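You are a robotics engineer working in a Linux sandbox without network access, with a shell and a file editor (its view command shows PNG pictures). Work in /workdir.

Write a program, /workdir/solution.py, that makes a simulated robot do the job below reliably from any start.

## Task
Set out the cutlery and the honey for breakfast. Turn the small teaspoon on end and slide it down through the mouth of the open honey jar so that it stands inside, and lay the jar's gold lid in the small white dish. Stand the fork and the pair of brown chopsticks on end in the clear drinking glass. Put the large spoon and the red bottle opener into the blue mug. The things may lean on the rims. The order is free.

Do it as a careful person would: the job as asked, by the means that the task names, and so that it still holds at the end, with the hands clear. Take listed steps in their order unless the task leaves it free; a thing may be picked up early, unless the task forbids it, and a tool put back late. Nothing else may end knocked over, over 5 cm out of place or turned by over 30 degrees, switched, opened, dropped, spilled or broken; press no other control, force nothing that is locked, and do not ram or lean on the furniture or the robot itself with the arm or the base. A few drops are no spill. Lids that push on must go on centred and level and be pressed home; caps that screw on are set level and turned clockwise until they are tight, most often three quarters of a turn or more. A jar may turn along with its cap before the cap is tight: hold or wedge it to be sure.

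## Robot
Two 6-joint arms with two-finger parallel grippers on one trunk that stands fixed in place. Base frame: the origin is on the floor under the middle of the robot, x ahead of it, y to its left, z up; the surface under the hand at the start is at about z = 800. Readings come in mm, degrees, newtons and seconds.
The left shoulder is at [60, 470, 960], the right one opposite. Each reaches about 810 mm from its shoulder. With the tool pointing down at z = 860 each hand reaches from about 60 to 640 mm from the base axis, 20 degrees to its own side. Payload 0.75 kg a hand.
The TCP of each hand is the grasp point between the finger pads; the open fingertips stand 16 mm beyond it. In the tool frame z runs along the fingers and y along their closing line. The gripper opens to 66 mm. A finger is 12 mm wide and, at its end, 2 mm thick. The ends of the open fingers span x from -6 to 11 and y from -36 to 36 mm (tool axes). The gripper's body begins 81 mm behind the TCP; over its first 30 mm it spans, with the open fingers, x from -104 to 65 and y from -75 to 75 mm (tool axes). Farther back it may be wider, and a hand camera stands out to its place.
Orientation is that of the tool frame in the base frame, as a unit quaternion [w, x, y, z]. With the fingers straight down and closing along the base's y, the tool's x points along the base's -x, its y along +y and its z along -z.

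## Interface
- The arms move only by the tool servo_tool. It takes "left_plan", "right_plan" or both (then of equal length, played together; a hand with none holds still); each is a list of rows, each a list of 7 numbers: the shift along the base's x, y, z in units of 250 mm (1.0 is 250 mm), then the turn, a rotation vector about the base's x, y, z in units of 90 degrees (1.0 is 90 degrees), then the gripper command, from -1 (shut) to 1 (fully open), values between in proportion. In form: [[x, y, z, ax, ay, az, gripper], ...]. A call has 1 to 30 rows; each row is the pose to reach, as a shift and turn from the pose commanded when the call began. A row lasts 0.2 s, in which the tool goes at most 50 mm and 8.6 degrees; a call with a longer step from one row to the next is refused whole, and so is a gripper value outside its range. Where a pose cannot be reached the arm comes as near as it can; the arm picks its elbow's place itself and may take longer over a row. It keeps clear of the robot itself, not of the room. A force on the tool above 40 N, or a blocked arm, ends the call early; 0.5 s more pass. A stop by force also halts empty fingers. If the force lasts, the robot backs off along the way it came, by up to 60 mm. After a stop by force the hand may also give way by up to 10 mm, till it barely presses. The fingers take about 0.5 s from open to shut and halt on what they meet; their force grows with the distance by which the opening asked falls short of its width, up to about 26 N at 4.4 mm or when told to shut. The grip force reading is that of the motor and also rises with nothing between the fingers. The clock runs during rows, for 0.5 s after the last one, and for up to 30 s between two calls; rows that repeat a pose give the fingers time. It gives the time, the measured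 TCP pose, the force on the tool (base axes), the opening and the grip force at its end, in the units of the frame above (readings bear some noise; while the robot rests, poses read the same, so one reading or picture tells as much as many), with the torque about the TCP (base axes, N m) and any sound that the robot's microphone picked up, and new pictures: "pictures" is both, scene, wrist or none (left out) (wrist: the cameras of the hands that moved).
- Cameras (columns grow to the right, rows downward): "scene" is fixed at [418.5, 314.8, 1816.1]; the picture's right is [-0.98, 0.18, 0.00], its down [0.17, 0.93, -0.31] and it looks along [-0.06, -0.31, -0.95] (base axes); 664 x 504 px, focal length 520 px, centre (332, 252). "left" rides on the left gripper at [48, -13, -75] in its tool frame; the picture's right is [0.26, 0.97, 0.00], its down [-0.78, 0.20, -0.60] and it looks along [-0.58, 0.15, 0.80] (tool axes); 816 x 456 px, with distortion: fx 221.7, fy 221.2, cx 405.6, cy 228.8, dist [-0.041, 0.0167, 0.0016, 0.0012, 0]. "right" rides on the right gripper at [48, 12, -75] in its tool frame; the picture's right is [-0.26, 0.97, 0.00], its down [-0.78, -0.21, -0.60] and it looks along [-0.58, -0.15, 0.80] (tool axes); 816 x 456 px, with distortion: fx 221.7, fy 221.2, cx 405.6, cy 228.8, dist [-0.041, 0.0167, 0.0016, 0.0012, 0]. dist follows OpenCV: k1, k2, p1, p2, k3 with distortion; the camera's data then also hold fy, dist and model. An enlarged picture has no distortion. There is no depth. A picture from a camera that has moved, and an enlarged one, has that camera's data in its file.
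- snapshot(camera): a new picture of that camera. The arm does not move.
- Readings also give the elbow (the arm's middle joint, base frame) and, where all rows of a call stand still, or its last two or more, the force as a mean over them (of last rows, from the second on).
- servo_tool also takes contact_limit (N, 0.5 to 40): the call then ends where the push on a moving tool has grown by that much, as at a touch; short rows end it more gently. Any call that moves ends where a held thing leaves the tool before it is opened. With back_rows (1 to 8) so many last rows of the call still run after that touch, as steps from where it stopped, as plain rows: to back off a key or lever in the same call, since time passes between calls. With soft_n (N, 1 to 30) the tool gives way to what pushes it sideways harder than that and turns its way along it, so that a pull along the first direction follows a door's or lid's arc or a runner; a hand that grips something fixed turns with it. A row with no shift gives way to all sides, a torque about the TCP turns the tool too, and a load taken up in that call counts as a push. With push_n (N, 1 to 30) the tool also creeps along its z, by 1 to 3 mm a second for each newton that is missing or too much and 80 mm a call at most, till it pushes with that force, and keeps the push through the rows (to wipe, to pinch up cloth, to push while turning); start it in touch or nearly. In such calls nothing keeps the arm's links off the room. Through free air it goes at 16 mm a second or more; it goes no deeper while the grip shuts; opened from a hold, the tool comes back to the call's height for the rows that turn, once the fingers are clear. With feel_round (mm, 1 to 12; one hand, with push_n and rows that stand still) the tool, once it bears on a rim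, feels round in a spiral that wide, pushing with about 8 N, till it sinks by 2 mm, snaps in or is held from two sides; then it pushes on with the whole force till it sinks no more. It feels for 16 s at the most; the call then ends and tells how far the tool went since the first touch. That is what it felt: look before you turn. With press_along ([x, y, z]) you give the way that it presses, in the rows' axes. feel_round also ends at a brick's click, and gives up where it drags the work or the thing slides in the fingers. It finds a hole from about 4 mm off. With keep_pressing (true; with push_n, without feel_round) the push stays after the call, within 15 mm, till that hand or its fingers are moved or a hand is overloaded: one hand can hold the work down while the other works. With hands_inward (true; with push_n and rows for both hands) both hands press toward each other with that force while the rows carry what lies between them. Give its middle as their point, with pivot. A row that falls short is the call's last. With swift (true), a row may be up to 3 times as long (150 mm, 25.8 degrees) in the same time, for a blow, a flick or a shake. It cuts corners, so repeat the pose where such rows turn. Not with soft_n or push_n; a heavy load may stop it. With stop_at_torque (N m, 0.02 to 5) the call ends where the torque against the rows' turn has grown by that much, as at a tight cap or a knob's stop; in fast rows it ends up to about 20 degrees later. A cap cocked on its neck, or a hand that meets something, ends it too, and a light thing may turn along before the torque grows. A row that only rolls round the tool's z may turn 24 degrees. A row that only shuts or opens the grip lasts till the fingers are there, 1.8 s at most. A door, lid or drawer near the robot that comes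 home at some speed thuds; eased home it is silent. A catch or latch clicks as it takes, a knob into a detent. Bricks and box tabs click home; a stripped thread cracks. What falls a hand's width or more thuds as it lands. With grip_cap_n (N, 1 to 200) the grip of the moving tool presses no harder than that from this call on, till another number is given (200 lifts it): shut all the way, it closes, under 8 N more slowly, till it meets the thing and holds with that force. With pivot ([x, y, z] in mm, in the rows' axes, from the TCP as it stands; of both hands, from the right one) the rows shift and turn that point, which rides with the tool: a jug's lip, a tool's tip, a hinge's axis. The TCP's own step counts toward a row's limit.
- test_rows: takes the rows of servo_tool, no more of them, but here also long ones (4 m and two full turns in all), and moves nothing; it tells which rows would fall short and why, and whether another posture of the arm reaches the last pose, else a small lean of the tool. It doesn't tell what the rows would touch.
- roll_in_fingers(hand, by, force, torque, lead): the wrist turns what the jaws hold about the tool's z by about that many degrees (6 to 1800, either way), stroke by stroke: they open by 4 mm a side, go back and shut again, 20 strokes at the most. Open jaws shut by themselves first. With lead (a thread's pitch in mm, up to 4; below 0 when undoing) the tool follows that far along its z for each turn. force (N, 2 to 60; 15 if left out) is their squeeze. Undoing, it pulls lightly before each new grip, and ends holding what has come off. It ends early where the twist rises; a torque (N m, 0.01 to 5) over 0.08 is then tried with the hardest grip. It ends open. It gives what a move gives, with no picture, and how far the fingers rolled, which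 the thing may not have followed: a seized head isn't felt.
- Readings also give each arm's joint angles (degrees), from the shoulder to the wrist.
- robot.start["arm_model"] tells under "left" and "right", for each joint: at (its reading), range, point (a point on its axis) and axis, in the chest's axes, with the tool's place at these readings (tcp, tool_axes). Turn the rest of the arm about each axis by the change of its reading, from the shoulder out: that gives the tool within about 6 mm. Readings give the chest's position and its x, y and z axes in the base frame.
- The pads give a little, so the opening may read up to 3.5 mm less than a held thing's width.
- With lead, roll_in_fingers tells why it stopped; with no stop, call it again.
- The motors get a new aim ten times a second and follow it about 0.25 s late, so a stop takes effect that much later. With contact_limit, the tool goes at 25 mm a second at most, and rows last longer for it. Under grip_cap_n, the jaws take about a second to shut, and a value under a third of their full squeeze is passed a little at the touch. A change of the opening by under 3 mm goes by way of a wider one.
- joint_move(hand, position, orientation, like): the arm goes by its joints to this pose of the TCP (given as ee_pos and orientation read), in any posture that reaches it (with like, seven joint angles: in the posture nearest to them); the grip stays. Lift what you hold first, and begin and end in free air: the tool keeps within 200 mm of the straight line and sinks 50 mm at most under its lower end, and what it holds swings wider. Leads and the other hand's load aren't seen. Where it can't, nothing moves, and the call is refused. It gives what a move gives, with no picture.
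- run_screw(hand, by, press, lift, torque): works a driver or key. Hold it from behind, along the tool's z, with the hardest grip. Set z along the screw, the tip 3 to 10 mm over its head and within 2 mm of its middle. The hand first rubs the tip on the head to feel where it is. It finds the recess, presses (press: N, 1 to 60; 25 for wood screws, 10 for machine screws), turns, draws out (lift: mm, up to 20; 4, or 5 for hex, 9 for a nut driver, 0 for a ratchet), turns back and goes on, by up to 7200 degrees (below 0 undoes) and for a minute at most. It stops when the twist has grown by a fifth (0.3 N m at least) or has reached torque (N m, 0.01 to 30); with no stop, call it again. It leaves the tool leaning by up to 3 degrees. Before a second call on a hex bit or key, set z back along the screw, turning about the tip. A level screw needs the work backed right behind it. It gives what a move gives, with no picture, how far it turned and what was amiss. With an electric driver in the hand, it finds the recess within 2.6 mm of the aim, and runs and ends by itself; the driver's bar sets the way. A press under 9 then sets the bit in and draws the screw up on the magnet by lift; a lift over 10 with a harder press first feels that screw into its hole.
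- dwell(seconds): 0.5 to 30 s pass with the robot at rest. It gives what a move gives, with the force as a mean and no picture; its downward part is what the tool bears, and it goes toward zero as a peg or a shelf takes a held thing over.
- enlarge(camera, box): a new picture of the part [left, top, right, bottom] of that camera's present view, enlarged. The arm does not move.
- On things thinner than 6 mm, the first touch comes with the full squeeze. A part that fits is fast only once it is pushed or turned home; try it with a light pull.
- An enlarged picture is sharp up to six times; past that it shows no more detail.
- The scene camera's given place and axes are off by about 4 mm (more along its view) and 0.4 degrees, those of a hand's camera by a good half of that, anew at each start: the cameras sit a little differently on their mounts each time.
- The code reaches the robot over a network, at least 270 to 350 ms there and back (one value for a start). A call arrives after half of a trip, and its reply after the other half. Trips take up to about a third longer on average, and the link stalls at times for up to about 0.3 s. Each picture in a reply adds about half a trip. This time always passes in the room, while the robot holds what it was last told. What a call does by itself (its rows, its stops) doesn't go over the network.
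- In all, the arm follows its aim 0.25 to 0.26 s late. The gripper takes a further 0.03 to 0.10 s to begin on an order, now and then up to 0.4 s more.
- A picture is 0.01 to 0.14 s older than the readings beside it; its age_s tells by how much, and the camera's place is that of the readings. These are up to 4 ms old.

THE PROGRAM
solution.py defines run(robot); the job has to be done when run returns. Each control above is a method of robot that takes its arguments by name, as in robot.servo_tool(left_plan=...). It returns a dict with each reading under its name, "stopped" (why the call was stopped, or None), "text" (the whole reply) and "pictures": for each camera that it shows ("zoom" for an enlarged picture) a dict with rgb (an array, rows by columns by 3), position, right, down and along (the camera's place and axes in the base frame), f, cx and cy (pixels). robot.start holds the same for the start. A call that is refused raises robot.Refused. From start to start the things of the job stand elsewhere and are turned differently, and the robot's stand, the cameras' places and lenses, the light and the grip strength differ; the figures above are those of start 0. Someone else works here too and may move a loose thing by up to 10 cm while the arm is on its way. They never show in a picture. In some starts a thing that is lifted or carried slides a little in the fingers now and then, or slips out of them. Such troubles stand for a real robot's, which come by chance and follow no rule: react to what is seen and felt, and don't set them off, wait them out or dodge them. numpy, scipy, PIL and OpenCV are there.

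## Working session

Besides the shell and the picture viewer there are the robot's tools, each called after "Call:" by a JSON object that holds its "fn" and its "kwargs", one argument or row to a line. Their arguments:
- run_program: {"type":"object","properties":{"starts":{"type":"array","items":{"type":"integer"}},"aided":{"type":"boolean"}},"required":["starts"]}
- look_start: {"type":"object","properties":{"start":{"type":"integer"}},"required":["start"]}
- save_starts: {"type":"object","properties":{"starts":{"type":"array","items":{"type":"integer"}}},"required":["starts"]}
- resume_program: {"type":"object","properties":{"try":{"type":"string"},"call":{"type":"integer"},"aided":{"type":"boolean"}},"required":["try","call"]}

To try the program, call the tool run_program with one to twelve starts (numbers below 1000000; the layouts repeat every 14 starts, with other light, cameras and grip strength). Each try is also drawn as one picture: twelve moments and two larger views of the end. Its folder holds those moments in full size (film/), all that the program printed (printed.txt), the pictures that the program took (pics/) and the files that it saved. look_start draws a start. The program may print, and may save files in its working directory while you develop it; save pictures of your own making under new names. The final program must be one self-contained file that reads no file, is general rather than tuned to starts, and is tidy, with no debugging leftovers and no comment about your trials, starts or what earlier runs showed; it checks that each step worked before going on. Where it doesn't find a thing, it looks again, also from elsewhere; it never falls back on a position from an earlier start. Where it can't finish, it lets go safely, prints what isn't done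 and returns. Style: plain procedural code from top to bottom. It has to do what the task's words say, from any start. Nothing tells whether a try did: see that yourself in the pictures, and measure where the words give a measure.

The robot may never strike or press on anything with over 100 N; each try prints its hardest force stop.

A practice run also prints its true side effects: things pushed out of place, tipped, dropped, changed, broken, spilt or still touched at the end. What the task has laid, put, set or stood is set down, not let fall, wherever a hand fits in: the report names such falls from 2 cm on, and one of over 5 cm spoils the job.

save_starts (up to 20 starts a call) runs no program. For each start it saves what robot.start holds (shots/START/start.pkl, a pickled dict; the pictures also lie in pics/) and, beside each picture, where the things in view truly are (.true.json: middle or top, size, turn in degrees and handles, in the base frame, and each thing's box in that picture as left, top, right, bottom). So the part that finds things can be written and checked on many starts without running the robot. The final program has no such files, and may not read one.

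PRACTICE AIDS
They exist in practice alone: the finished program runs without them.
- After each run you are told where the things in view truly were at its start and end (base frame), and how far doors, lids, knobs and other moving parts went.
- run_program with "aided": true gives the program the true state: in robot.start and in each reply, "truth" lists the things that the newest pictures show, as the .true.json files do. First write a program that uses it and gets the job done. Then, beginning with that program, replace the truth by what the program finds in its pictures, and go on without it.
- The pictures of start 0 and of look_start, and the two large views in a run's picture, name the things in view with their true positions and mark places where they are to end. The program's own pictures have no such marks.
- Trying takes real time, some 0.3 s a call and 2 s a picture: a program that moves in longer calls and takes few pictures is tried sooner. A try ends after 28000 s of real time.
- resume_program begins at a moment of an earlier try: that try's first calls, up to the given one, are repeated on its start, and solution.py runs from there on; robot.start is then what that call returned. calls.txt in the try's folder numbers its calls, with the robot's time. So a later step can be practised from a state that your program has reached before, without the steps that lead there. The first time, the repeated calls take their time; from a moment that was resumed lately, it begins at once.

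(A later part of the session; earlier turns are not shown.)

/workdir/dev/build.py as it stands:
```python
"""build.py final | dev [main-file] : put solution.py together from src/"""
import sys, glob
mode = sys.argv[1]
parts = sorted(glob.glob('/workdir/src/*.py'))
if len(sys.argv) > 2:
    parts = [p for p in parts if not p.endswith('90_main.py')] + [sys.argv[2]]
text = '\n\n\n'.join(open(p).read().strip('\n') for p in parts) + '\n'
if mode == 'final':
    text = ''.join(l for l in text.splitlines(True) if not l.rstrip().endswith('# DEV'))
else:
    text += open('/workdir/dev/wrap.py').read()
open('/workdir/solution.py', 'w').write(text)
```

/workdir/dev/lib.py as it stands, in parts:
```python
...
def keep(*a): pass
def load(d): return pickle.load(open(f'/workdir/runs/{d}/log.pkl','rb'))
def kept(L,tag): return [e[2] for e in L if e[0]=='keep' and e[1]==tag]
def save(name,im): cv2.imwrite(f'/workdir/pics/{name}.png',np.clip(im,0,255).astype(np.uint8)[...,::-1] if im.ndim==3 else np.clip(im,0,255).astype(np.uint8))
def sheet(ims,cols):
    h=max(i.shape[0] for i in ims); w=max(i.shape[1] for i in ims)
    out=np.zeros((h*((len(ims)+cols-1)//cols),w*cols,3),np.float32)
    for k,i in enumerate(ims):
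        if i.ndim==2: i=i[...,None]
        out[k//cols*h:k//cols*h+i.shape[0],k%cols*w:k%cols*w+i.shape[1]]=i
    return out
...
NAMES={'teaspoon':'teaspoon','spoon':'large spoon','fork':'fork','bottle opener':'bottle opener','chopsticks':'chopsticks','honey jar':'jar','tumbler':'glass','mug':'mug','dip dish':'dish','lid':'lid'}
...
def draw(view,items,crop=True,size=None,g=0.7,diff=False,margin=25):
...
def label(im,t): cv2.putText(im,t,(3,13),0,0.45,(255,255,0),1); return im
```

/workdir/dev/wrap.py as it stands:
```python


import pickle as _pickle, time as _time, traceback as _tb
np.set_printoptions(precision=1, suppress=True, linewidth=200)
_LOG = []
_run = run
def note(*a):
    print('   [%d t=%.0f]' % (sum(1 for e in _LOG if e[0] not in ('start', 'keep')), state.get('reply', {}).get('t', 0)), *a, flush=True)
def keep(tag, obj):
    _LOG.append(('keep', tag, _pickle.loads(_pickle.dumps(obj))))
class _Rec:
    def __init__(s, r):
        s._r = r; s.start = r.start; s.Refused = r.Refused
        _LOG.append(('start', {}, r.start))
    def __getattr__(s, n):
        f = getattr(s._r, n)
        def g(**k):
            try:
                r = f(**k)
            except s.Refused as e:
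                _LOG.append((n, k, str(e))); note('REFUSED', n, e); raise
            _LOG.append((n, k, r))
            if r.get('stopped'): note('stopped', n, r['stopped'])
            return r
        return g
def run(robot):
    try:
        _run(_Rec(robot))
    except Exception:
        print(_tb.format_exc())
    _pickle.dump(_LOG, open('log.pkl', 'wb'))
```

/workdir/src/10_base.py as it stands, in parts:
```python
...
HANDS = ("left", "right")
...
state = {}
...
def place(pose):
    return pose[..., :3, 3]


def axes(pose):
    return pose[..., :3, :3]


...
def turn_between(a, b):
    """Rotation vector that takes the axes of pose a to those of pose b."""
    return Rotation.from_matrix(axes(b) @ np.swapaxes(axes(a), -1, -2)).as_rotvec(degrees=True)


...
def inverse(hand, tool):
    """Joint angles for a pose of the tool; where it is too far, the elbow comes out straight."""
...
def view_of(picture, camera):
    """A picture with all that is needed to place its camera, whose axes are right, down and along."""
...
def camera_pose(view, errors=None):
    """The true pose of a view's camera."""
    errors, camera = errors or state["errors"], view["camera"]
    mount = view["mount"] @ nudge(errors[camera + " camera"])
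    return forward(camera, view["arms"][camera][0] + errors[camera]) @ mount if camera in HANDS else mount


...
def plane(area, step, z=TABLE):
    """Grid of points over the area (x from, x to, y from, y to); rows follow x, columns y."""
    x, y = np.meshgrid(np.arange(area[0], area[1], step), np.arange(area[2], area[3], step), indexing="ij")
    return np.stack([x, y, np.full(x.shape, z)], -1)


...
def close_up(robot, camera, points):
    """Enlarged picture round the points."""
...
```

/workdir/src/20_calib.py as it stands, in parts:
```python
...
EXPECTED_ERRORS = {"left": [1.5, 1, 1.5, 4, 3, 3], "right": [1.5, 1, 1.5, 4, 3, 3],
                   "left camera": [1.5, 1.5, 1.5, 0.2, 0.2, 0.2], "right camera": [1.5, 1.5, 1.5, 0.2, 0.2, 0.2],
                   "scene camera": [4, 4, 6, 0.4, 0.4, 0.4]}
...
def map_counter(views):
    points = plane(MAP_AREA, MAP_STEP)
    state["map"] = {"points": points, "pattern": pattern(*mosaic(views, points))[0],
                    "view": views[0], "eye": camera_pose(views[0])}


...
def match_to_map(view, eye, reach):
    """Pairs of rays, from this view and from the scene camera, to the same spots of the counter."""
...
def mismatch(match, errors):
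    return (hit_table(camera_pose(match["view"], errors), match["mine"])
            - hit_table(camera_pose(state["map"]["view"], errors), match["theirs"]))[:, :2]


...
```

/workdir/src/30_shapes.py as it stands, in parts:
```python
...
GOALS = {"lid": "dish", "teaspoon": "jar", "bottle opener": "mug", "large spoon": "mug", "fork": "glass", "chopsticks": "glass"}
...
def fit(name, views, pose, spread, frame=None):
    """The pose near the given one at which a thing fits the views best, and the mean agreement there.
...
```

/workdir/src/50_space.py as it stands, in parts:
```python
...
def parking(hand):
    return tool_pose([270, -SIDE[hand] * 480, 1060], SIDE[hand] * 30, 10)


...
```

Call:
{"fn": "run_program", "kwargs": {
  "starts": [0,1],
  "aided": true
}}

```text
start 0: the program ran to its end; ended at 516 s after 246 calls; force stops 1, the hardest at 40 N; side effects: none; picture: runs/006_start0/film.png
truly, at the start (base frame, mm): teaspoon middle [496.0, -40.0, 807.0], turned 115.0 degrees; honey jar top [593.0, -22.0, 804.0], turned 171.0 degrees; fork middle [430.0, 220.0, 811.0], turned -90.0 degrees; tumbler top [517.0, 105.0, 812.0], turned -27.0 degrees; chopsticks middle [386.0, 163.0, 804.0], turned 95.0 degrees; bottle opener middle [317.0, -101.0, 812.0], turned 92.0 degrees; spoon middle [401.0, -208.0, 809.0], turned 93.0 degrees; lid middle [360.0, 350.0, 807.0], turned -90.0 degrees; dip dish middle [501.0, 299.0, 815.0], turned 94.0 degrees; mug middle [543.0, -184.0, 847.0], turned -94.0 degrees; tumbler middle [517.0, 105.0, 846.0], turned -27.0 degrees; honey jar middle [593.0, -22.0, 848.0], turned 171.0 degrees
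truly, at the end (base frame, mm): teaspoon middle [498.0, -38.0, 807.0], turned 116.0 degrees; fork middle [510.0, 76.0, 888.0], turned -104.0 degrees; tumbler top [517.0, 105.0, 812.0], turned -27.0 degrees; chopsticks middle [516.0, 65.0, 906.0], turned 74.0 degrees; bottle opener middle [547.0, -154.0, 872.0], turned -170.0 degrees; mug top [544.0, -166.0, 807.0], turned -94.0 degrees; spoon middle [518.0, -152.0, 881.0], turned 135.0 degrees; lid middle [501.0, 300.0, 818.0], turned -88.0 degrees; dip dish middle [501.0, 299.0, 815.0], turned 94.0 degrees
truly, parts that move: kitchen scale tare button slides from 0 (shut) to 2 (open) mm: -0 at the start, -0 to -0 on the way, -0 at the end; front dust tab turns from 0 (shut) to 150 (open) degrees: -0 at the start, -0 to -0 on the way, -0 at the end; carton flap turns from 0 (shut) to 170 (open) degrees: 0 at the start, 0 to 0 on the way, 0 at the end; kettle switch turns from 0 (shut) to 14 (open) degrees: 0 at the start, 0 to 0 on the way, 0 at the end
t=348] hover 0.32 2.9 in hand [-2.1 -0.3  2.1] [ 1.2 -1.4 -0.6] vessel 0.39 [0.3 0.3 0. ] [([556.0, -183.0, 1003.0], 99.0, 88, [908.0, 1098.0])] [([543.0, -184.0, 847.0], -94.0, 0, [800.0, 895.0])]
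   [169 t=359] down [0.9 0.1 3.1] 2.9 [([557.0, -187.0, 902.0], 77.0, 85, [807.0, 997.0])] lowest 819.0
   [173 t=365] left [([518.0, -152.0, 881.0], 135.0, 48, [804.0, 958.0])] [([543.0, -184.0, 847.0], -94.0, 0, [800.0, 895.0])]
   [179 t=375] survey
   [179 t=375] fork {'end': -1, 'x': 110, 'tilt': 14, 'roll': 0, 'bank': 0, 'gap': 26.6, 'cost': np.float64(0.0), 'hand': 'left'} az -100.0 0.29696042811830714 23.555852617994105 21.78370480963063
   [184 t=390] wrist look 0.56 [-0.7 -4.2  0. ] [0.  0.  0.4] [([430.0, 220.0, 811.0], -90.0, 0, [800.0, 822.0])]
   [186 t=395] above [-0.7 -0.2 13.5] [-0.3 -0.1 -0. ]
   [188 t=397] touch 2 [-1.2  1.3  0.2] [-1.6, 1.0, 9.9]
   [189 t=399] shut 5.6 4.6 26.2 [-0.8  1.3  0.1]
   [191 t=402] lifted 5.6 [([430.0, 217.0, 841.0], -90.0, 0, [829.0, 852.0])]
   [196 t=414] hover 0.30 5.6 in hand [ 8.6 -0.9  1.9] [-0.6  0.1  0.4] vessel 0.26 [-1.1 -0.9  0. ] [([514.0, 91.0, 1011.0], -102.0, 77, [914.0, 1109.0])] [([517.0, 105.0, 846.0], -27.0, 0, [800.0, 892.0])]
   [203 t=426] down [-0.5  0.9 -0. ] 5.6 [([514.0, 98.0, 909.0], -100.0, 77, [812.0, 1007.0])] lowest 820.0
   [207 t=433] left [([510.0, 76.0, 888.0], -103.0, 46, [810.0, 966.0])] [([517.0, 105.0, 846.0], -27.0, 0, [800.0, 892.0])]
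   [213 t=446] survey
   [213 t=446] chopsticks {'end': 1, 'x': 112, 'tilt': 14, 'roll': 0, 'bank': 0, 'gap': 35.415789473684214, 'cost': np.float64(0.0), 'hand': 'left'} az -100.0 1.5389576133546066 27.46867453563084 6.141732728518932
   [218 t=461] wrist look 0.58 [-0.  -2.7  0. ] [0. 0. 0.] [([386.0, 163.0, 804.0], 95.0, 0, [800.0, 809.0])]
   [219 t=464] above [-0.2  1.2 14.3] [ 0.2 -0.1  0.3]
   [221 t=467] touch 2 [0.1 0.8 0.6] [3.1, -4.6, 12.4]
   [222 t=469] shut 11.3 13.41578947368421 26.2 [-0.6  0.   0.4]
   [224 t=471] lifted 11.3 [([385.0, 164.0, 833.0], 95.0, 1, [828.0, 839.0])]
   [229 t=484] hover 0.33 11.2 in hand [-0.3  0.   2.6] [-0.2 -0.3  0.6] vessel 0.35 [1.9 0.7 0. ] [([530.0, 97.0, 1018.0], 79.0, 78, [905.0, 1132.0])] [([517.0, 105.0, 846.0], -27.0, 0, [800.0, 892.0])]
   [236 t=496] down [ 0.3  0.1 -0.3] 11.2 [([532.0, 100.0, 928.0], 82.0, 78, [814.0, 1041.0])] lowest 821.0
   [240 t=503] left [([516.0, 65.0, 906.0], 74.0, 53, [811.0, 1000.0])] [([517.0, 105.0, 846.0], -27.0, 0, [800.0, 892.0])]
   [246 t=514] survey

start 1: the program ran to its end; ended at 536 s after 247 calls; force stops 0; side effects: none; picture: runs/006_start1/film.png
truly, at the start (base frame, mm): teaspoon middle [289.0, -149.0, 807.0], turned 25.0 degrees; honey jar top [547.0, -120.0, 804.0], turned -168.0 degrees; fork middle [366.0, 91.0, 811.0], turned -91.0 degrees; tumbler top [444.0, 37.0, 812.0], turned 108.0 degrees; chopsticks middle [313.0, 59.0, 804.0], turned 94.0 degrees; bottle opener middle [290.0, -304.0, 812.0], turned 119.0 degrees; mug top [566.0, -241.0, 807.0], turned 23.0 degrees; spoon middle [433.0, -332.0, 809.0], turned -83.0 degrees; lid middle [310.0, 250.0, 807.0], turned -90.0 degrees; dip dish middle [419.0, 322.0, 815.0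], turned 36.0 degrees; tumbler middle [444.0, 37.0, 846.0], turned 108.0 degrees; honey jar middle [547.0, -120.0, 848.0], turned -168.0 degrees; mug middle [582.0, -234.0, 847.0], turned 23.0 degrees
truly, at the end (base frame, mm): teaspoon middle [553.0, -107.0, 872.0], turned -135.0 degrees; honey jar top [547.0, -120.0, 804.0], turned -168.0 degrees; fork middle [462.0, 62.0, 890.0], turned -121.0 degrees; tumbler top [444.0, 37.0, 812.0], turned 108.0 degrees; chopsticks middle [478.0, 59.0, 906.0], turned -149.0 degrees; bottle opener middle [572.0, -237.0, 870.0], turned 166.0 degrees; mug top [566.0, -241.0, 807.0], turned 23.0 degrees; spoon middle [539.0, -252.0, 880.0], turned -172.0 degrees; lid middle [418.0, 322.0, 818.0], turned -74.0 degrees; dip dish middle [419.0, 322.0, 815.0], turned 36.0 degrees; mug middle [582.0, -234.0, 847.0], turned 23.0 degrees
truly, parts that move: kitchen scale tare button slides from 0 (shut) to 2 (open) mm: -0 at the start, -0 to -0 on the way, -0 at the end; kettle switch turns from 0 (shut) to 14 (open) degrees: 0 at the start, 0 to 0 on the way, 0 at the end; carton flap turns from 0 (shut) to 170 (open) degrees: 0 at the start, 0 to 0 on the way, 0 at the end; front dust tab turns from 0 (shut) to 150 (open) degrees: -0 at the start, -0 to -0 on the way, -0 at the end
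, 1095.0])] [([582.0, -234.0, 847.0], 23.0, 0, [800.0, 895.0])]
   [165 t=366] down [ 0.3 -1.1  0.5] 3.3 [([569.0, -265.0, 902.0], 55.0, 87, [807.0, 997.0])] lowest 816.0
   [169 t=372] left [([539.0, -252.0, 880.0], -172.0, 46, [806.0, 955.0])] [([582.0, -234.0, 847.0], 23.0, 0, [800.0, 895.0])]
   [176 t=385] survey
   [176 t=385] fork {'end': 1, 'x': 84, 'tilt': 14, 'roll': 0, 'bank': 0, 'gap': 28.48, 'cost': np.float64(0.3), 'hand': 'left'} az 0.0 0.30486507112910616 28.196632327452107 12.78700785679802
   [181 t=398] wrist look 0.53 [-0.3  2.7  0. ] [0.  0.  0.2] [([366.0, 91.0, 811.0], -91.0, 0, [800.0, 822.0])]
   [182 t=401] above [ 0.7  0.4 13.5] [ 0. -0.  0.]
   [184 t=404] touch 2 [ 1.2 -0.6 -0.8] [3.7, -1.9, 9.4]
   [185 t=405] touch 5 [ 1.4 -0.6 -0.8] [3.8, -1.5, 13.4]
   [186 t=407] shut 23.5 6.48 27.9 [-0.1 -1.  -0.7]
   [188 t=410] lifted 23.5 [([366.0, 154.0, 840.0], -91.0, 2, [827.0, 852.0])]
   [193 t=421] hover 0.12 23.5 in hand [21.2 -0.1 -4.7] [ 1.4 -1.  -0.5] vessel 0.30 [-0.3 -0.1  0. ] [([467.0, 35.0, 1064.0], 177.0, 79, [966.0, 1162.0])] [([444.0, 37.0, 846.0], 108.0, 0, [800.0, 892.0])]
   [201 t=435] down [ 0.5 -0.8  1.1] 23.5 [([466.0, 35.0, 971.0], 176.0, 79, [873.0, 1069.0])] lowest 823.0
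   [205 t=441] left [([461.0, 63.0, 890.0], -121.0, 58, [802.0, 978.0])] [([444.0, 37.0, 846.0], 108.0, 0, [800.0, 892.0])]
   [211 t=455] survey
   [211 t=455] chopsticks {'end': 1, 'x': 92, 'tilt': 22, 'roll': 180, 'bank': 0, 'gap': 35.99473684210526, 'cost': np.float64(0.427780324131965), 'hand': 'right'} az 25.0 1.5421092023470266 35.295058219386306 6.141732728214862
   [216 t=476] wrist look 0.61 [ 0.5 -7.2  0. ] [0.  0.  0.2] [([313.0, 59.0, 804.0], 94.0, 0, [800.0, 809.0])]
   [217 t=479] above [ 0.6  0.2 12.6] [ 0.  -0.   0.2]
   [219 t=482] touch 2 [ 0.3 -1.2 -2.9] [-6.8, -11.1, 2.5]
   [220 t=483] touch 5 [ 1.1 -0.5 -3. ] [5.1, 2.9, 12.8]
   [221 t=485] shut 12.2 13.994736842105263 27.6 [ 0.4  0.2 -3.1]
   [223 t=488] lifted 12.2 [([313.0, 59.0, 839.0], 93.0, 1, [834.0, 844.0])]
   [229 t=504] hover 0.29 12.2 in hand [-5.5 -0.2  3.4] [ 0.3 -0.4  0.5] vessel 0.28 [0.2 0.8 0. ] [([447.0, 53.0, 1022.0], -165.0, 78, [908.0, 1135.0])] [([444.0, 37.0, 846.0], 108.0, 0, [800.0, 892.0])]
   [237 t=518] down [-0.3  0.3  0.7] 12.1 [([441.0, 51.0, 925.0], -160.0, 77, [812.0, 1038.0])] lowest 822.0
   [241 t=524] left [([478.0, 59.0, 906.0], -149.0, 54, [812.0, 1000.0])] [([444.0, 37.0, 846.0], 108.0, 0, [800.0, 892.0])]
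   [247 t=534] survey
```

```bash
cd /workdir; cut -c1-230 runs/006_start0/printed.txt | sed -n '3,66p' | sed 's/np.float64//g; s/\.0\([],]\)/\1/g; s/\(\.[0-9][0-9]\)[0-9]*/\1/g'; echo; cut -c1-230 runs/006_start1/printed.txt | sed -n '3,45p' | sed 's/np.float64//g; s/\.0\([],]\)/\1/g; s/\(\.[0-9][0-9]\)[0-9]*/\1/g' | grep -v above; ls -la runs/006_start0/log.pkl
```

```text
   [39 t=78] lid {'azimuth': 0, 'tilt': 0, 'roll': 0, 'bank': 0, 'gap': 66, 'end': 0, 'x': 0, 'cost': (0.0), 'hand': 'left'} az 0.0 0.29 55.0 9.5
   [44 t=114] wrist look 0.54 [ 0.6 -0.2  0. ] [0. 0. 0.] [([360, 350, 807], -90, 0, [800, 814])]
   [46 t=118] above [ 0.2  0.4 20.8] [ 0.2  0.3 -0.1]
   [48 t=121] at [-0.3  0.1  0.5]
   [49 t=123] shut 58.3 59.0 26.2 [-1.1  0.  -0.3]
   [51 t=125] lifted 58.3 [([360, 350, 842], -90, 1, [834, 850])]
   [56 t=134] hover 0.44 58.3 in hand [ 0.4 -0.6 -0.2] [2.  1.2 0. ] vessel 0.43 [0.2 0.2 0. ] [([501, 297, 862], -90, 0, [855, 869])] [([501, 299, 815], 94, 0, [800, 830])]
   [64 t=146] down [-0.2  0.5  0.3] 58.3 [([500, 300, 828], -89, 3, [819, 837])] lowest 828.0
   [68 t=152] left [([501, 300, 818], -88, 2, [809, 826])] [([501, 299, 815], 94, 0, [800, 830])]
   [74 t=163] survey
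   [74 t=163] teaspoon {'end': 1, 'x': 14, 'tilt': -3, 'roll': 180, 'bank': -10, 'gap': 24.8, 'cost': (3.73), 'hand': 'right'} az 0.0 0.74 18.71 8.79
   [79 t=177] wrist look 0.44 [ 1.  -2.2  0. ] [0.  0.  0.7] [([496, -40, 807], 115, 0, [800, 814])]
   [81 t=182] above [-0.5 -0.2 13.3] [-0.1  0.   0.1]
   [83 t=184] touch 2 [0.1 0.4 0.1] [10.1, 10, 12.4]
   [84 t=186] shut 0.0 8.8 20.5 [ 0.7 -0.3 -0.1]
   [86 t=189] lifted 0.0 [([498, -38, 807], 116, 13, [797, 818])]
   [91 t=201] hover 0.04 0.0 in hand [-16.1   0.6   0.5] [-0.6  9.9 -1.5] vessel 0.20 [-0.8 -0.8  0. ] [([498, -38, 807], 116, 13, [797, 818])] [([593, -22, 848], 171, 0, [800, 896])]
   [100 t=217] down [-0.3  0.5  2.7] 0.0 [([498, -38, 807], 116, 13, [797, 818])] lowest 818.0
   [104 t=223] left [([498, -38, 807], 116, 13, [797, 818])] [([593, -22, 848], 171, 0, [800, 896])]
   [110 t=235] survey
   [110 t=235] bottle opener {'end': 1, 'x': 32, 'tilt': 14, 'roll': 0, 'bank': 0, 'gap': 45.6, 'cost': (0.0), 'hand': 'right'} az -12.0 0.31 23.44 11.90
   [115 t=249] wrist look 0.47 [-0.3 -0.   0. ] [0.  0.  0.1] [([317, -101, 812], 92, 0, [800, 823])]
   [119 t=256] above [-0.5 -0.5 15.1] [-0.2 -0.   0.5]
   [121 t=258] touch 2 [-3.7 -2.7  0.5] [-0.7, -5, 28]
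   [122 t=258] stopped servo_tool stopped in row 1 (right hand): the force on the tool passed its limit at 40 N (the readings are from after the stop); the commanded pose is now the measured one
   [122 t=260] shut 15.9 23.6 26.5 [-1.9 -2.3  0.7]
   [124 t=262] lifted 15.7 [([317, -155, 840], 93, 1, [828, 853])]
   [129 t=274] hover 0.11 15.7 in hand [ 2.2 -0.9 -2.8] [ 0.4 -9.3  0.1] vessel 0.49 [-0.2 -0.3  0. ] [([555, -169, 1041], 174, 78, [969, 1112])] [([543, -184, 847], -94, 0, [800, 895])]
   [135 t=284] down [1.3 1.1 0.3] 15.7 [([557, -167, 939], 172, 78, [868, 1010])] lowest 817.0
   [139 t=290] left [([548, -166, 869], 173, 57, [803, 936])] [([543, -184, 847], -94, 0, [800, 895])]
   [145 t=303] survey
   [145 t=303] large spoon {'end': -1, 'x': 108, 'tilt': 14, 'roll': 180, 'bank': 0, 'gap': 28.42, 'cost': (0.0), 'hand': 'right'} az 88.0 4.00 16.52 4.40
   [150 t=322] wrist look 0.54 [0.  1.4 0. ] [0.  0.  0.2] [([401, -208, 809], 93, 0, [800, 818])]
   [153 t=329] above [ 1.1  0.  14.3] [ 0.3  0.  -0.1]
   [155 t=331] touch 2 [ 0.1  0.3 -0.5] [-4.4, -5.7, 8.6]
   [156 t=333] shut 3.4 6.42 26.2 [-1.8  0.6 -0.5]
   [158 t=335] lifted 3.7 [([402, -210, 838], 94, 9, [825, 852])]
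   [163 t=348] hover 0.32 2.9 in hand [-2.1 -0.3  2.1] [ 1.2 -1.4 -0.6] vessel 0.39 [0.3 0.3 0. ] [([556, -183, 1003], 99, 88, [908, 1098])] [([543, -184, 847], -94, 0, [800, 895])]
   [169 t=359] down [0.9 0.1 3.1] 2.9 [([557, -187, 902], 77, 85, [807, 997])] lowest 819.0
   [173 t=365] left [([518, -152, 881], 135, 48, [804, 958])] [([543, -184, 847], -94, 0, [800, 895])]
   [179 t=375] survey
   [179 t=375] fork {'end': -1, 'x': 110, 'tilt': 14, 'roll': 0, 'bank': 0, 'gap': 26.6, 'cost': (0.0), 'hand': 'left'} az -100.0 0.29 23.55 21.78
   [184 t=390] wrist look 0.56 [-0.7 -4.2  0. ] [0.  0.  0.4] [([430, 220, 811], -90, 0, [800, 822])]
   [186 t=395] above [-0.7 -0.2 13.5] [-0.3 -0.1 -0. ]
   [188 t=397] touch 2 [-1.2  1.3  0.2] [-1.6, 1, 9.9]
   [189 t=399] shut 5.6 4.6 26.2 [-0.8  1.3  0.1]
   [191 t=402] lifted 5.6 [([430, 217, 841], -90, 0, [829, 852])]
   [196 t=414] hover 0.30 5.6 in hand [ 8.6 -0.9  1.9] [-0.6  0.1  0.4] vessel 0.26 [-1.1 -0.9  0. ] [([514, 91, 1011], -102, 77, [914, 1109])] [([517, 105, 846], -27, 0, [800, 892])]
   [203 t=426] down [-0.5  0.9 -0. ] 5.6 [([514, 98, 909], -100, 77, [812, 1007])] lowest 820.0
   [207 t=433] left [([510, 76, 888], -103, 46, [810, 966])] [([517, 105, 846], -27, 0, [800, 892])]
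   [213 t=446] survey
   [213 t=446] chopsticks {'end': 1, 'x': 112, 'tilt': 14, 'roll': 0, 'bank': 0, 'gap': 35.41, 'cost': (0.0), 'hand': 'left'} az -100.0 1.53 27.46 6.14
   [218 t=461] wrist look 0.58 [-0.  -2.7  0. ] [0. 0. 0.] [([386, 163, 804], 95, 0, [800, 809])]
   [219 t=464] above [-0.2  1.2 14.3] [ 0.2 -0.1  0.3]
   [221 t=467] touch 2 [0.1 0.8 0.6] [3.1, -4.6, 12.4]
   [222 t=469] shut 11.3 13.41 26.2 [-0.6  0.   0.4]
   [224 t=471] lifted 11.3 [([385, 164, 833], 95, 1, [828, 839])]
   [229 t=484] hover 0.33 11.2 in hand [-0.3  0.   2.6] [-0.2 -0.3  0.6] vessel 0.35 [1.9 0.7 0. ] [([530, 97, 1018], 79, 78, [905, 1132])] [([517, 105, 846], -27, 0, [800, 892])]
   [236 t=496] down [ 0.3  0.1 -0.3] 11.2 [([532, 100, 928], 82, 78, [814, 1041])] lowest 821.0
   [240 t=503] left [([516, 65, 906], 74, 53, [811, 1000])] [([517, 105, 846], -27, 0, [800, 892])]
   [246 t=514] survey

   [40 t=101] lid {'azimuth': 0, 'tilt': 0, 'roll': 0, 'bank': 0, 'gap': 66, 'end': 0, 'x': 0, 'cost': (0.0), 'hand': 'left'} az 15.0 0.24 54.99 9.49
   [46 t=117] wrist look 0.55 [-0.8 -0.1  0. ] [0. 0. 0.] [([310, 250, 807], -90, 0, [800, 814])]
   [54 t=131] at [-1.   1.9 -0.4]
   [55 t=133] shut 58.4 59.0 28.0 [-1.5  2.5 -0.5]
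   [57 t=135] lifted 58.4 [([310, 248, 844], -90, 1, [836, 852])]
   [62 t=144] hover 0.39 58.4 in hand [-0.8 -0.3  6.4] [ 2.  -0.5  0. ] vessel 0.24 [-0.1  0.1  0. ] [([418, 320, 863], -75, 0, [856, 871])] [([419, 322, 815], 36, 0, [800, 830])]
   [67 t=151] down [-0.   0.3 -0.4] 58.4 [([418, 321, 835], -75, 2, [827, 843])] lowest 827.0
   [71 t=157] left [([418, 322, 818], -74, 3, [810, 826])] [([419, 322, 815], 36, 0, [800, 830])]
   [78 t=169] survey
   [78 t=169] teaspoon {'end': 1, 'x': 14, 'tilt': 6, 'roll': 180, 'bank': 0, 'gap': 30.8, 'cost': (0.43), 'hand': 'right'} az 50.0 1.90 21.64 8.81
   [83 t=184] wrist look 0.37 [ 0.5 -1.3  0. ] [ 0.   0.  -0.4] [([289, -149, 807], 25, 1, [800, 814])]
   [86 t=190] touch 2 [ 0.1  0.2 -1.2] [1.7, 1.3, 10.7]
   [87 t=191] touch 5 [-0.   0.5 -1.3] [-0.6, -1, 22.1]
   [88 t=193] shut 8.0 8.8 28.6 [ 2.7 -1.9 -1.4]
   [90 t=196] lifted 8.0 [([286, -146, 838], 25, 11, [826, 849])]
   [96 t=212] hover 0.27 7.9 in hand [-1.2 -0.5  2.9] [-1.4  0.9 -1.6] vessel 0.21 [-2.  -1.3  0. ] [([549, -120, 985], 67, 92, [915, 1055])] [([547, -120, 848], -168, 0, [800, 896])]
   [102 t=223] down [-0.1 -0.   0.1] 7.9 [([543, -122, 880], 96, 93, [810, 950])] lowest 815.0
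   [106 t=229] left [([553, -107, 872], -135, 77, [801, 942])] [([547, -120, 848], -168, 0, [800, 896])]
   [112 t=240] survey
   [112 t=240] bottle opener {'end': 1, 'x': 32, 'tilt': 14, 'roll': 0, 'bank': 0, 'gap': 45.6, 'cost': (0.0), 'hand': 'right'} az -13.0 0.40 18.04 11.90
   [117 t=254] wrist look 0.47 [-0.1  2.   0. ] [0.  0.  1.2] [([290, -304, 812], 119, 0, [800, 823])]
   [120 t=259] touch 2 [0.3 0.2 0.8] [-9.1, -3.3, 15.3]
   [121 t=261] shut 21.7 23.6 28.1 [-1.2 -0.6  0.7]
   [123 t=263] lifted 21.7 [([293, -303, 843], 118, 6, [829, 857])]
   [128 t=274] hover 0.30 21.7 in hand [0.8 1.7 0.7] [ 0.8  5.1 -0.8] vessel 0.39 [0.3 0.7 0. ] [([568, -242, 987], 163, 79, [916, 1059])] [([582, -234, 847], 23, 0, [800, 895])]
   [133 t=284] down [-0.8  2.4  1.5] 21.7 [([563, -234, 888], 162, 73, [817, 958])] lowest 818.0
   [137 t=290] left [([571, -240, 870], 164, 57, [803, 936])] [([582, -234, 847], 23, 0, [800, 895])]
   [143 t=303] survey
   [143 t=303] large spoon {'end': -1, 'x': 108, 'tilt': 22, 'roll': 180, 'bank': 0, 'gap': 28.42, 'cost': (0.33), 'hand': 'right'} az 63.0 4.66 17.11 4.40
   [148 t=329] wrist look 0.50 [ 1.5 -0.9  0. ] [ 0.   0.  -0.1] [([433, -332, 809], -83, 0, [800, 818])]
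   [151 t=335] touch 2 [0.4 1.2 0.1] [0.5, -2.7, 9.3]
   [152 t=337] shut 3.3 6.42 27.8 [0.7 1.7 0.3]
   [154 t=339] lifted 3.3 [([433, -336, 840], -83, 8, [829, 852])]
   [160 t=356] hover 0.30 3.3 in hand [ 1.5 -0.9 -0. ] [ 1.7 -0.5  0.1] vessel 0.34 [-0.5 -0.7  0. ] [([569, -264, 1000], 62, 87, [905, 1095])] [([582, -234, 847], 23, 0, [800, 895])]
   [165 t=366] down [ 0.3 -1.1  0.5] 3.3 [([569, -265, 902], 55, 87, [807, 997])] lowest 816.0
   [169 t=372] left [([539, -252, 880], -172, 46, [806, 955])] [([582, -234, 847], 23, 0, [800, 895])]
   [176 t=385] survey
   [176 t=385] fork {'end': 1, 'x': 84, 'tilt': 14, 'roll': 0, 'bank': 0, 'gap': 28.48, 'cost': (0.3), 'hand': 'left'} az 0.0 0.30 28.19 12.78
   [181 t=398] wrist look 0.53 [-0.3  2.7  0. ] [0.  0.  0.2] [([366, 91, 811], -91, 0, [800, 822])]
-rw-r--r-- 1 agent agent 363945326 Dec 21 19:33 runs/006_start0/log.pkl
```

View /workdir/runs/006_start1/film.png

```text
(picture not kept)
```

```bash
cd /workdir; df -h . | tail -1; cat >> dev/lib.py <<'E'
def moves(L):
    """when things' true places changed"""
    last={}; n=0; out=[]
    for e in L:
        if e[0]=='keep' or isinstance(e[2],str): continue
        n+=1; r=e[2]
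        if 'left_ee_pos' in r: R=r
        for t in r.get('truth') or []:
            if t['name'] in NAMES and 'centre' in t:
                c=np.array(t['centre']); k=t['name']
                if k in last and norm(c-last[k][0])>8 and abs(c[2]-last[k][0][2])<4:
                    out.append((k,'call',last[k][2],n-1,'by',c-last[k][0],t['yaw']-last[k][1],'hand dist',[round(norm(np.array(R[h+'_ee_pos'])-last[k][0])) for h in HANDS],'before',last[k][3]))
                last[k]=(c,t['yaw'],n-1,[round(norm(np.array(R[h+'_ee_pos'])-c)) for h in HANDS])
    return out
E
cat > dev/t19.py <<'E'
exec(open('/workdir/dev/lib.py').read())
ims=[]
for d in sys.argv[1:]:
    L=load(d); state['errors']=kept(L,'errors')[-1]
    for m in moves(L): print(*m)
    print([ (e[0],'truth' in e[2]) for e in L if e[0]!='keep'][110:125])
    for name,views,own,tool,H,pose,vp,hold,tr in kept(L,'hover'):
        if name=='lid' and d.endswith('0'): continue
        for v in views:
            ims.append(label(draw(v,[(name,tool@H,(255,0,0)),(name,pose,(0,255,0)),(GOALS[name],vp,(0,128,255))],size=(310,330)),name))
    del L
save('a',sheet(ims,6))
E
OMP_NUM_THREADS=1 python3 dev/t19.py 006_start0 006_start1
```

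```text
/dev/vda        252G  2.8G   79G   4% /
bottle opener call 115 116 by [ 21. -51.   0.] 0.0 hand dist [406, 46] before [406, 107]
bottle opener call 120 121 by [-10.  -2.   1.] 6.0 hand dist [423, 26] before [424, 34]
bottle opener call 121 122 by [-10.  -1.   0.] -4.0 hand dist [430, 18] before [430, 19]
bottle opener call 169 170 by [-1. 12.  3.] -343.0 hand dist [316, 76] before [316, 81]
[('enlarge', True), ('servo_tool', True), ('enlarge', True), ('enlarge', True), ('servo_tool', True), ('enlarge', True), ('servo_tool', True), ('servo_tool', True), ('servo_tool', True), ('servo_tool', True), ('snapshot', True), ('servo_tool', True), ('servo_tool', True), ('servo_tool', True), ('snapshot', True)]
spoon call 165 166 by [-13.   9.  -2.] 99.0 hand dist [178, 25] before [178, 25]
fork call 181 182 by [ 3. 60.  0.] 0.0 hand dist [30, 288] before [102, 288]
[('enlarge', True), ('enlarge', True), ('enlarge', True), ('servo_tool', True), ('enlarge', True), ('enlarge', True), ('servo_tool', True), ('enlarge', True), ('servo_tool', True), ('snapshot', True), ('servo_tool', True), ('servo_tool', True), ('servo_tool', True), ('snapshot', True), ('servo_tool', True)]
```

View /workdir/pics/a.png

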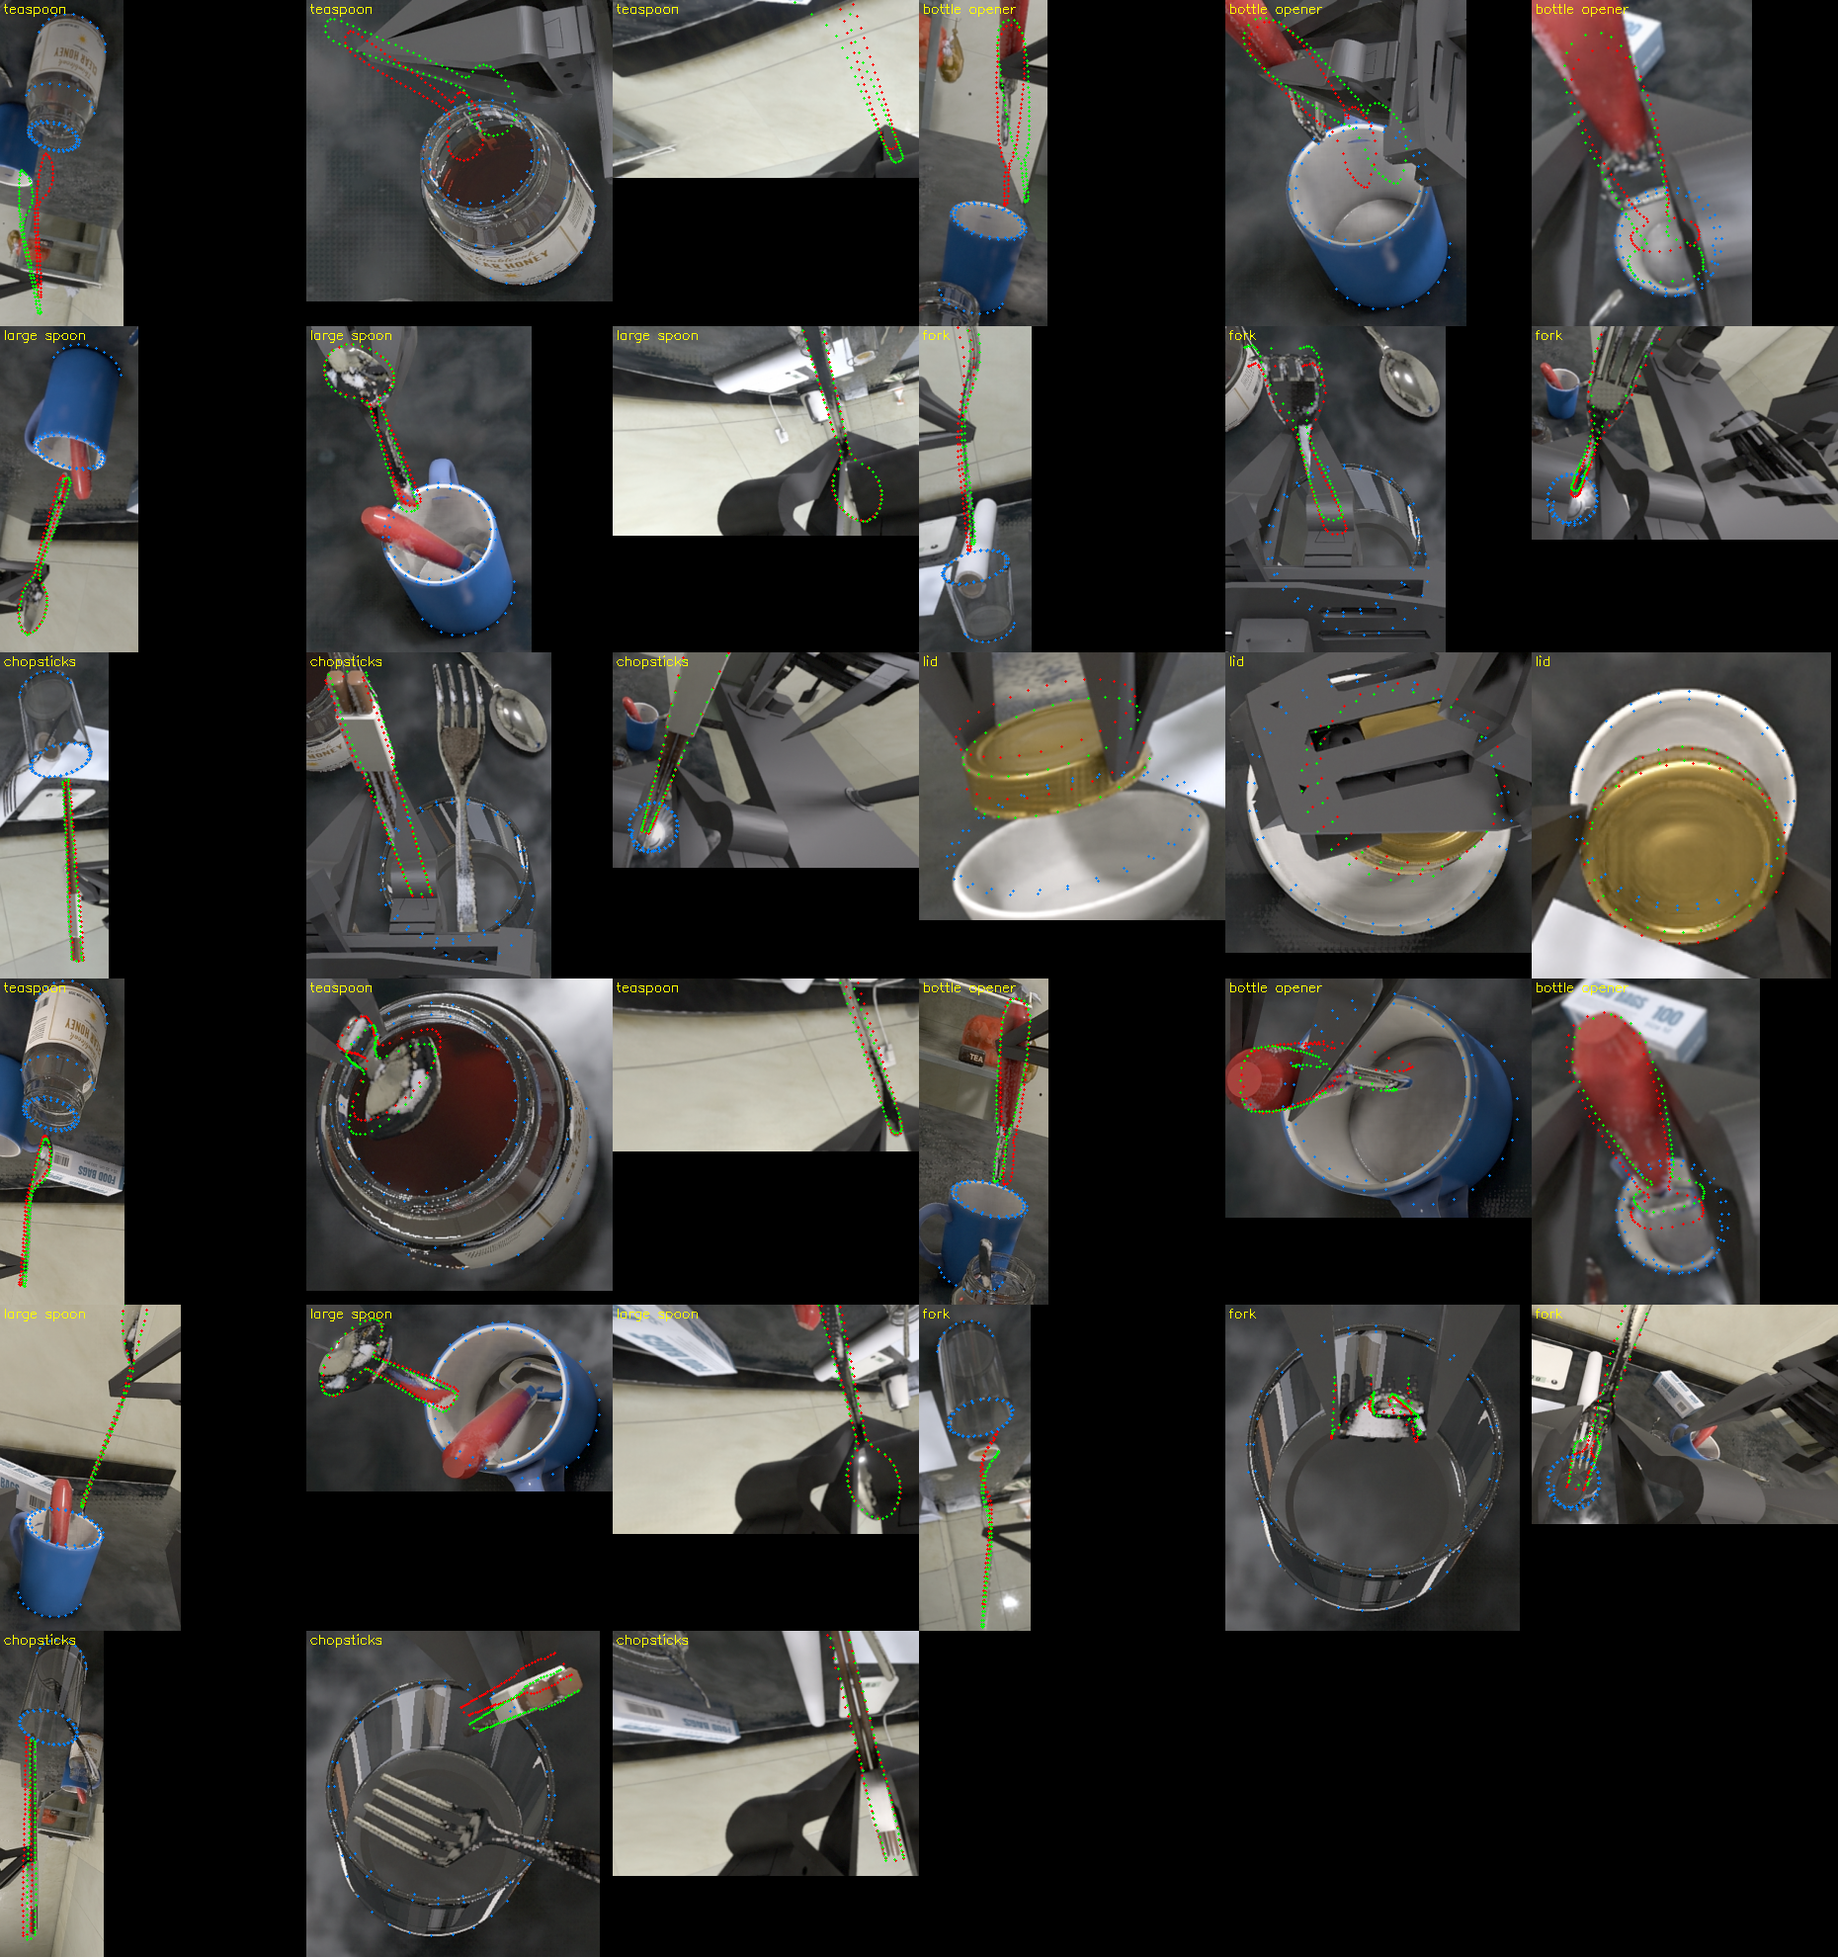

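```bash
cd /workdir; python3 - <<'E'
s=open('dev/wrap.py').read()
s=s.replace('''    _LOG.append(('keep', tag, _pickle.loads(_pickle.dumps(obj))))''','''    _LOG.append(('keep', tag, _copy(obj)))
def _copy(o):
    if isinstance(o, dict): return {k: _copy(v) for k, v in o.items() if k not in ('field', 'fields')}
    if isinstance(o, (list, tuple)): return type(o)(_copy(v) for v in o)
    if isinstance(o, np.ndarray) and o.size < 5000: return o.copy()
    return o''')
open('dev/wrap.py','w').write(s)
E
cat > dev/t20.py <<'E'
exec(open('/workdir/dev/lib.py').read())
np.set_printoptions(precision=2)
for d in sys.argv[1:]:
    L=load(d); state['errors']=kept(L,'errors')[-1]; print(state['errors'])
    tiles,views=kept(L,'calib')[0]; map_counter(tiles)
    S=kept(L,'survey')[0][2]
    for name,views,own,tool,H,pose,vp,hold,tr in kept(L,'hover'):
        v=dict(views[0]); v['rgb']=v.pop('before'); v.pop('field',0); eye=camera_pose(v); n=GOALS[name]
        v['arms']=dict(v['arms']); v['arms'][hold['hand']]=(inverse(hold['hand'],parking(hold['hand'])),66)
        p,s=fit(n,[v],S[n],[0,0,0,1,1,0.3],eye)
        m=match_to_map(v,eye,10); e=mismatch(m,state['errors']) if len(m['weights']) else np.zeros((1,2))
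        print(name,v['camera'],v['arms'][v['camera']][0].round(),'%.2f'%s,turn_between(np.eye(4),inv(eye)@p@inv(S[n])@eye),round(norm(place(eye)-place(p))),len(e),np.median(e,0))
    F=kept(L,'follow'); E=np.array([f[2]-f[1] for f in F]); 
    print([ (e[2]['t'],e[2]['right_ee_pos'],e[2]['right_joint angles']) for e in L if e[0]=='servo_tool'][30:38])
    del L
E
OMP_NUM_THREADS=1 python3 dev/t20.py 006_start0 006_start1 | cut -c1-700
```

```text
{'left': array([ 0.88, -0.15,  0.46, -1.49, -0.41,  0.31]), 'right': array([ 0.99,  0.06,  0.21, -3.77,  1.34,  2.77]), 'left camera': array([-0.17,  1.71, -3.94,  0.  ,  0.07,  0.05]), 'right camera': array([ 2.48, -0.14,  0.85,  0.04, -0.06, -0.08]), 'scene camera': array([-0.39,  0.93,  5.72, -0.1 ,  0.68, -0.02])}
lid right [ 72.  52.  39. -29.  47.  43.] 0.49 [0.05 0.21 0.14] 332 69 [0.45 2.8 ]
teaspoon left [ 21.  51.  34.  48.  77. -72.] 0.20 [-0.57 -0.24 -0.01] 314 183 [ 1.54 -6.2 ]
bottle opener left [16. 60. 38. 93. 83. 80.] 0.58 [-0.13  0.08  0.02] 442 160 [-1.44  4.42]
large spoon left [ 56.   7.  97. -10.  26.  15.] 0.51 [-0.31  0.07  0.16] 437 167 [ 2.14 -2.59]
fork right [ 83.  43.  77. -95.  75. -60.] 0.28 [-0.45  0.11 -0.03] 371 106 [-2.09  0.08]
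chopsticks right [ 61.  10.  98. -32.  27.  44.] 0.46 [-0.03 -0.05 -0.09] 370 132 [0.82 2.86]
[(146.2, [348.9, 179.4, 963.1], [71.8, 52.2, 0.0, 38.4, -29.3, 47.6, 43.1]), (149.7, [348.9, 179.1, 962.6], [71.8, 52.3, 0.0, 38.4, -29.3, 47.6, 43.1]), (152.1, [348.9, 179.1, 962.3], [71.8, 52.3, 0.0, 38.4, -29.3, 47.5, 43.1]), (156.5, [349.0, 179.4, 962.0], [71.8, 52.3, 0.0, 38.4, -29.3, 47.5, 43.1]), (162.6, [266.1, -471.6, 1050.5], [-9.4, -35.9, 0.0, 124.5, 9.3, 82.4, -40.2]), (169.6, [264.8, -471.9, 1050.1], [-9.5, -36.0, 0.0, 124.6, 9.3, 82.6, -40.3]), (177.0, [517.4, -86.8, 911.3], [40.6, 46.6, 0.0, 46.5, -2.1, 75.9, 104.4]), (180.1, [517.2, -90.0, 836.5], [40.5, 49.9, 0.0, 54.6, -2.4, 65.1, 104.9])]
{'left': array([ 0.7 ,  0.24, -0.04, -2.01, -0.02, -4.87]), 'right': array([ 0.23,  0.17, -0.34, -0.21,  0.73,  0.06]), 'left camera': array([-0.82,  0.89,  1.91, -0.15, -0.18, -0.09]), 'right camera': array([ 1.09, -0.07, -0.98,  0.05,  0.16,  0.1 ]), 'scene camera': array([ 0.43,  0.98,  0.82, -0.12,  0.26, -0.15])}
lid right [  75.   21.  126. -162.   56.  -10.] 0.41 [-0.8   0.28 -0.04] 476 20 [ -4.36 -10.87]
teaspoon left [50. 25. 78.  1. 26.  6.] 0.19 [ 0.36  0.14 -0.09] 311 105 [2.66 0.65]
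bottle opener left [ 25.  51.  56. 100.  65.  76.] 0.54 [-0.37 -0.18 -0.11] 430 187 [-0.02  6.33]
large spoon left [  69.   59.   50. -110.   43.  -57.] 0.46 [-0.79 -0.04  0.04] 311 172 [-3.9  6.7]
fork right [ 27.  29.  74.  52.  68. -89.] 0.31 [-0.25 -0.01  0.05] 310 108 [-1.83  4.45]
chopsticks left [ 20.  14.  96.  57.  61. -89.] 0.32 [-0.39  0.22  0.3 ] 307 94 [ 0.03 -6.77]
[(143.7, [241.6, 21.1, 964.5], [75.3, 20.7, 0.0, 125.6, -161.9, 56.0, -9.6]), (147.5, [241.5, 21.1, 964.3], [75.3, 20.7, 0.0, 125.6, -161.9, 56.0, -9.6]), (149.2, [241.5, 21.1, 964.2], [75.3, 20.7, 0.0, 125.6, -161.9, 56.0, -9.6]), (151.2, [241.5, 21.1, 964.1], [75.3, 20.7, 0.0, 125.6, -161.9, 56.0, -9.6]), (154.3, [241.5, 21.0, 964.0], [75.4, 20.7, 0.0, 125.6, -161.9, 56.0, -9.6]), (156.8, [241.4, 21.0, 963.9], [75.4, 20.7, 0.0, 125.6, -161.9, 56.0, -9.6]), (160.8, [241.4, 21.0, 963.7], [75.4, 20.8, 0.0, 125.6, -161.9, 56.0, -9.6]), (165.1, [446.6, -427.9, 1069.8], [34.7, -6.0, 0.0, 123.0, -80.5, 70.0, -24.1])]
```

```bash
cd /workdir; cat > dev/exp3.py <<'E'
def run(robot):
    state.update(reply=robot.start, errors={k: np.zeros(6) for k in EXPECTED_ERRORS}, things={}, done=[], arms={}, true={})
    state['lenses'] = {c: view_of(p, c) for c, p in robot.start['pictures'].items()}
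    for hand in HANDS:
        q = inverse(hand, parking(hand))
        x, y, z, w = Rotation.from_matrix(axes(parking(hand))).as_quat()
        state['reply'] = robot.joint_move(hand=hand, position=place(parking(hand)).tolist(), orientation=[w, x, y, z], like=np.insert(q, 2, 0).tolist())
    keep('tiles', [close_up(robot, "scene", plane((x - 150, x + 151, y - 140, y + 141), 10)) for x in (350, 640) for y in (-380, -125, 130, 390)])
E
python3 dev/build.py dev dev/exp3.py
```

```text
(no output)
```

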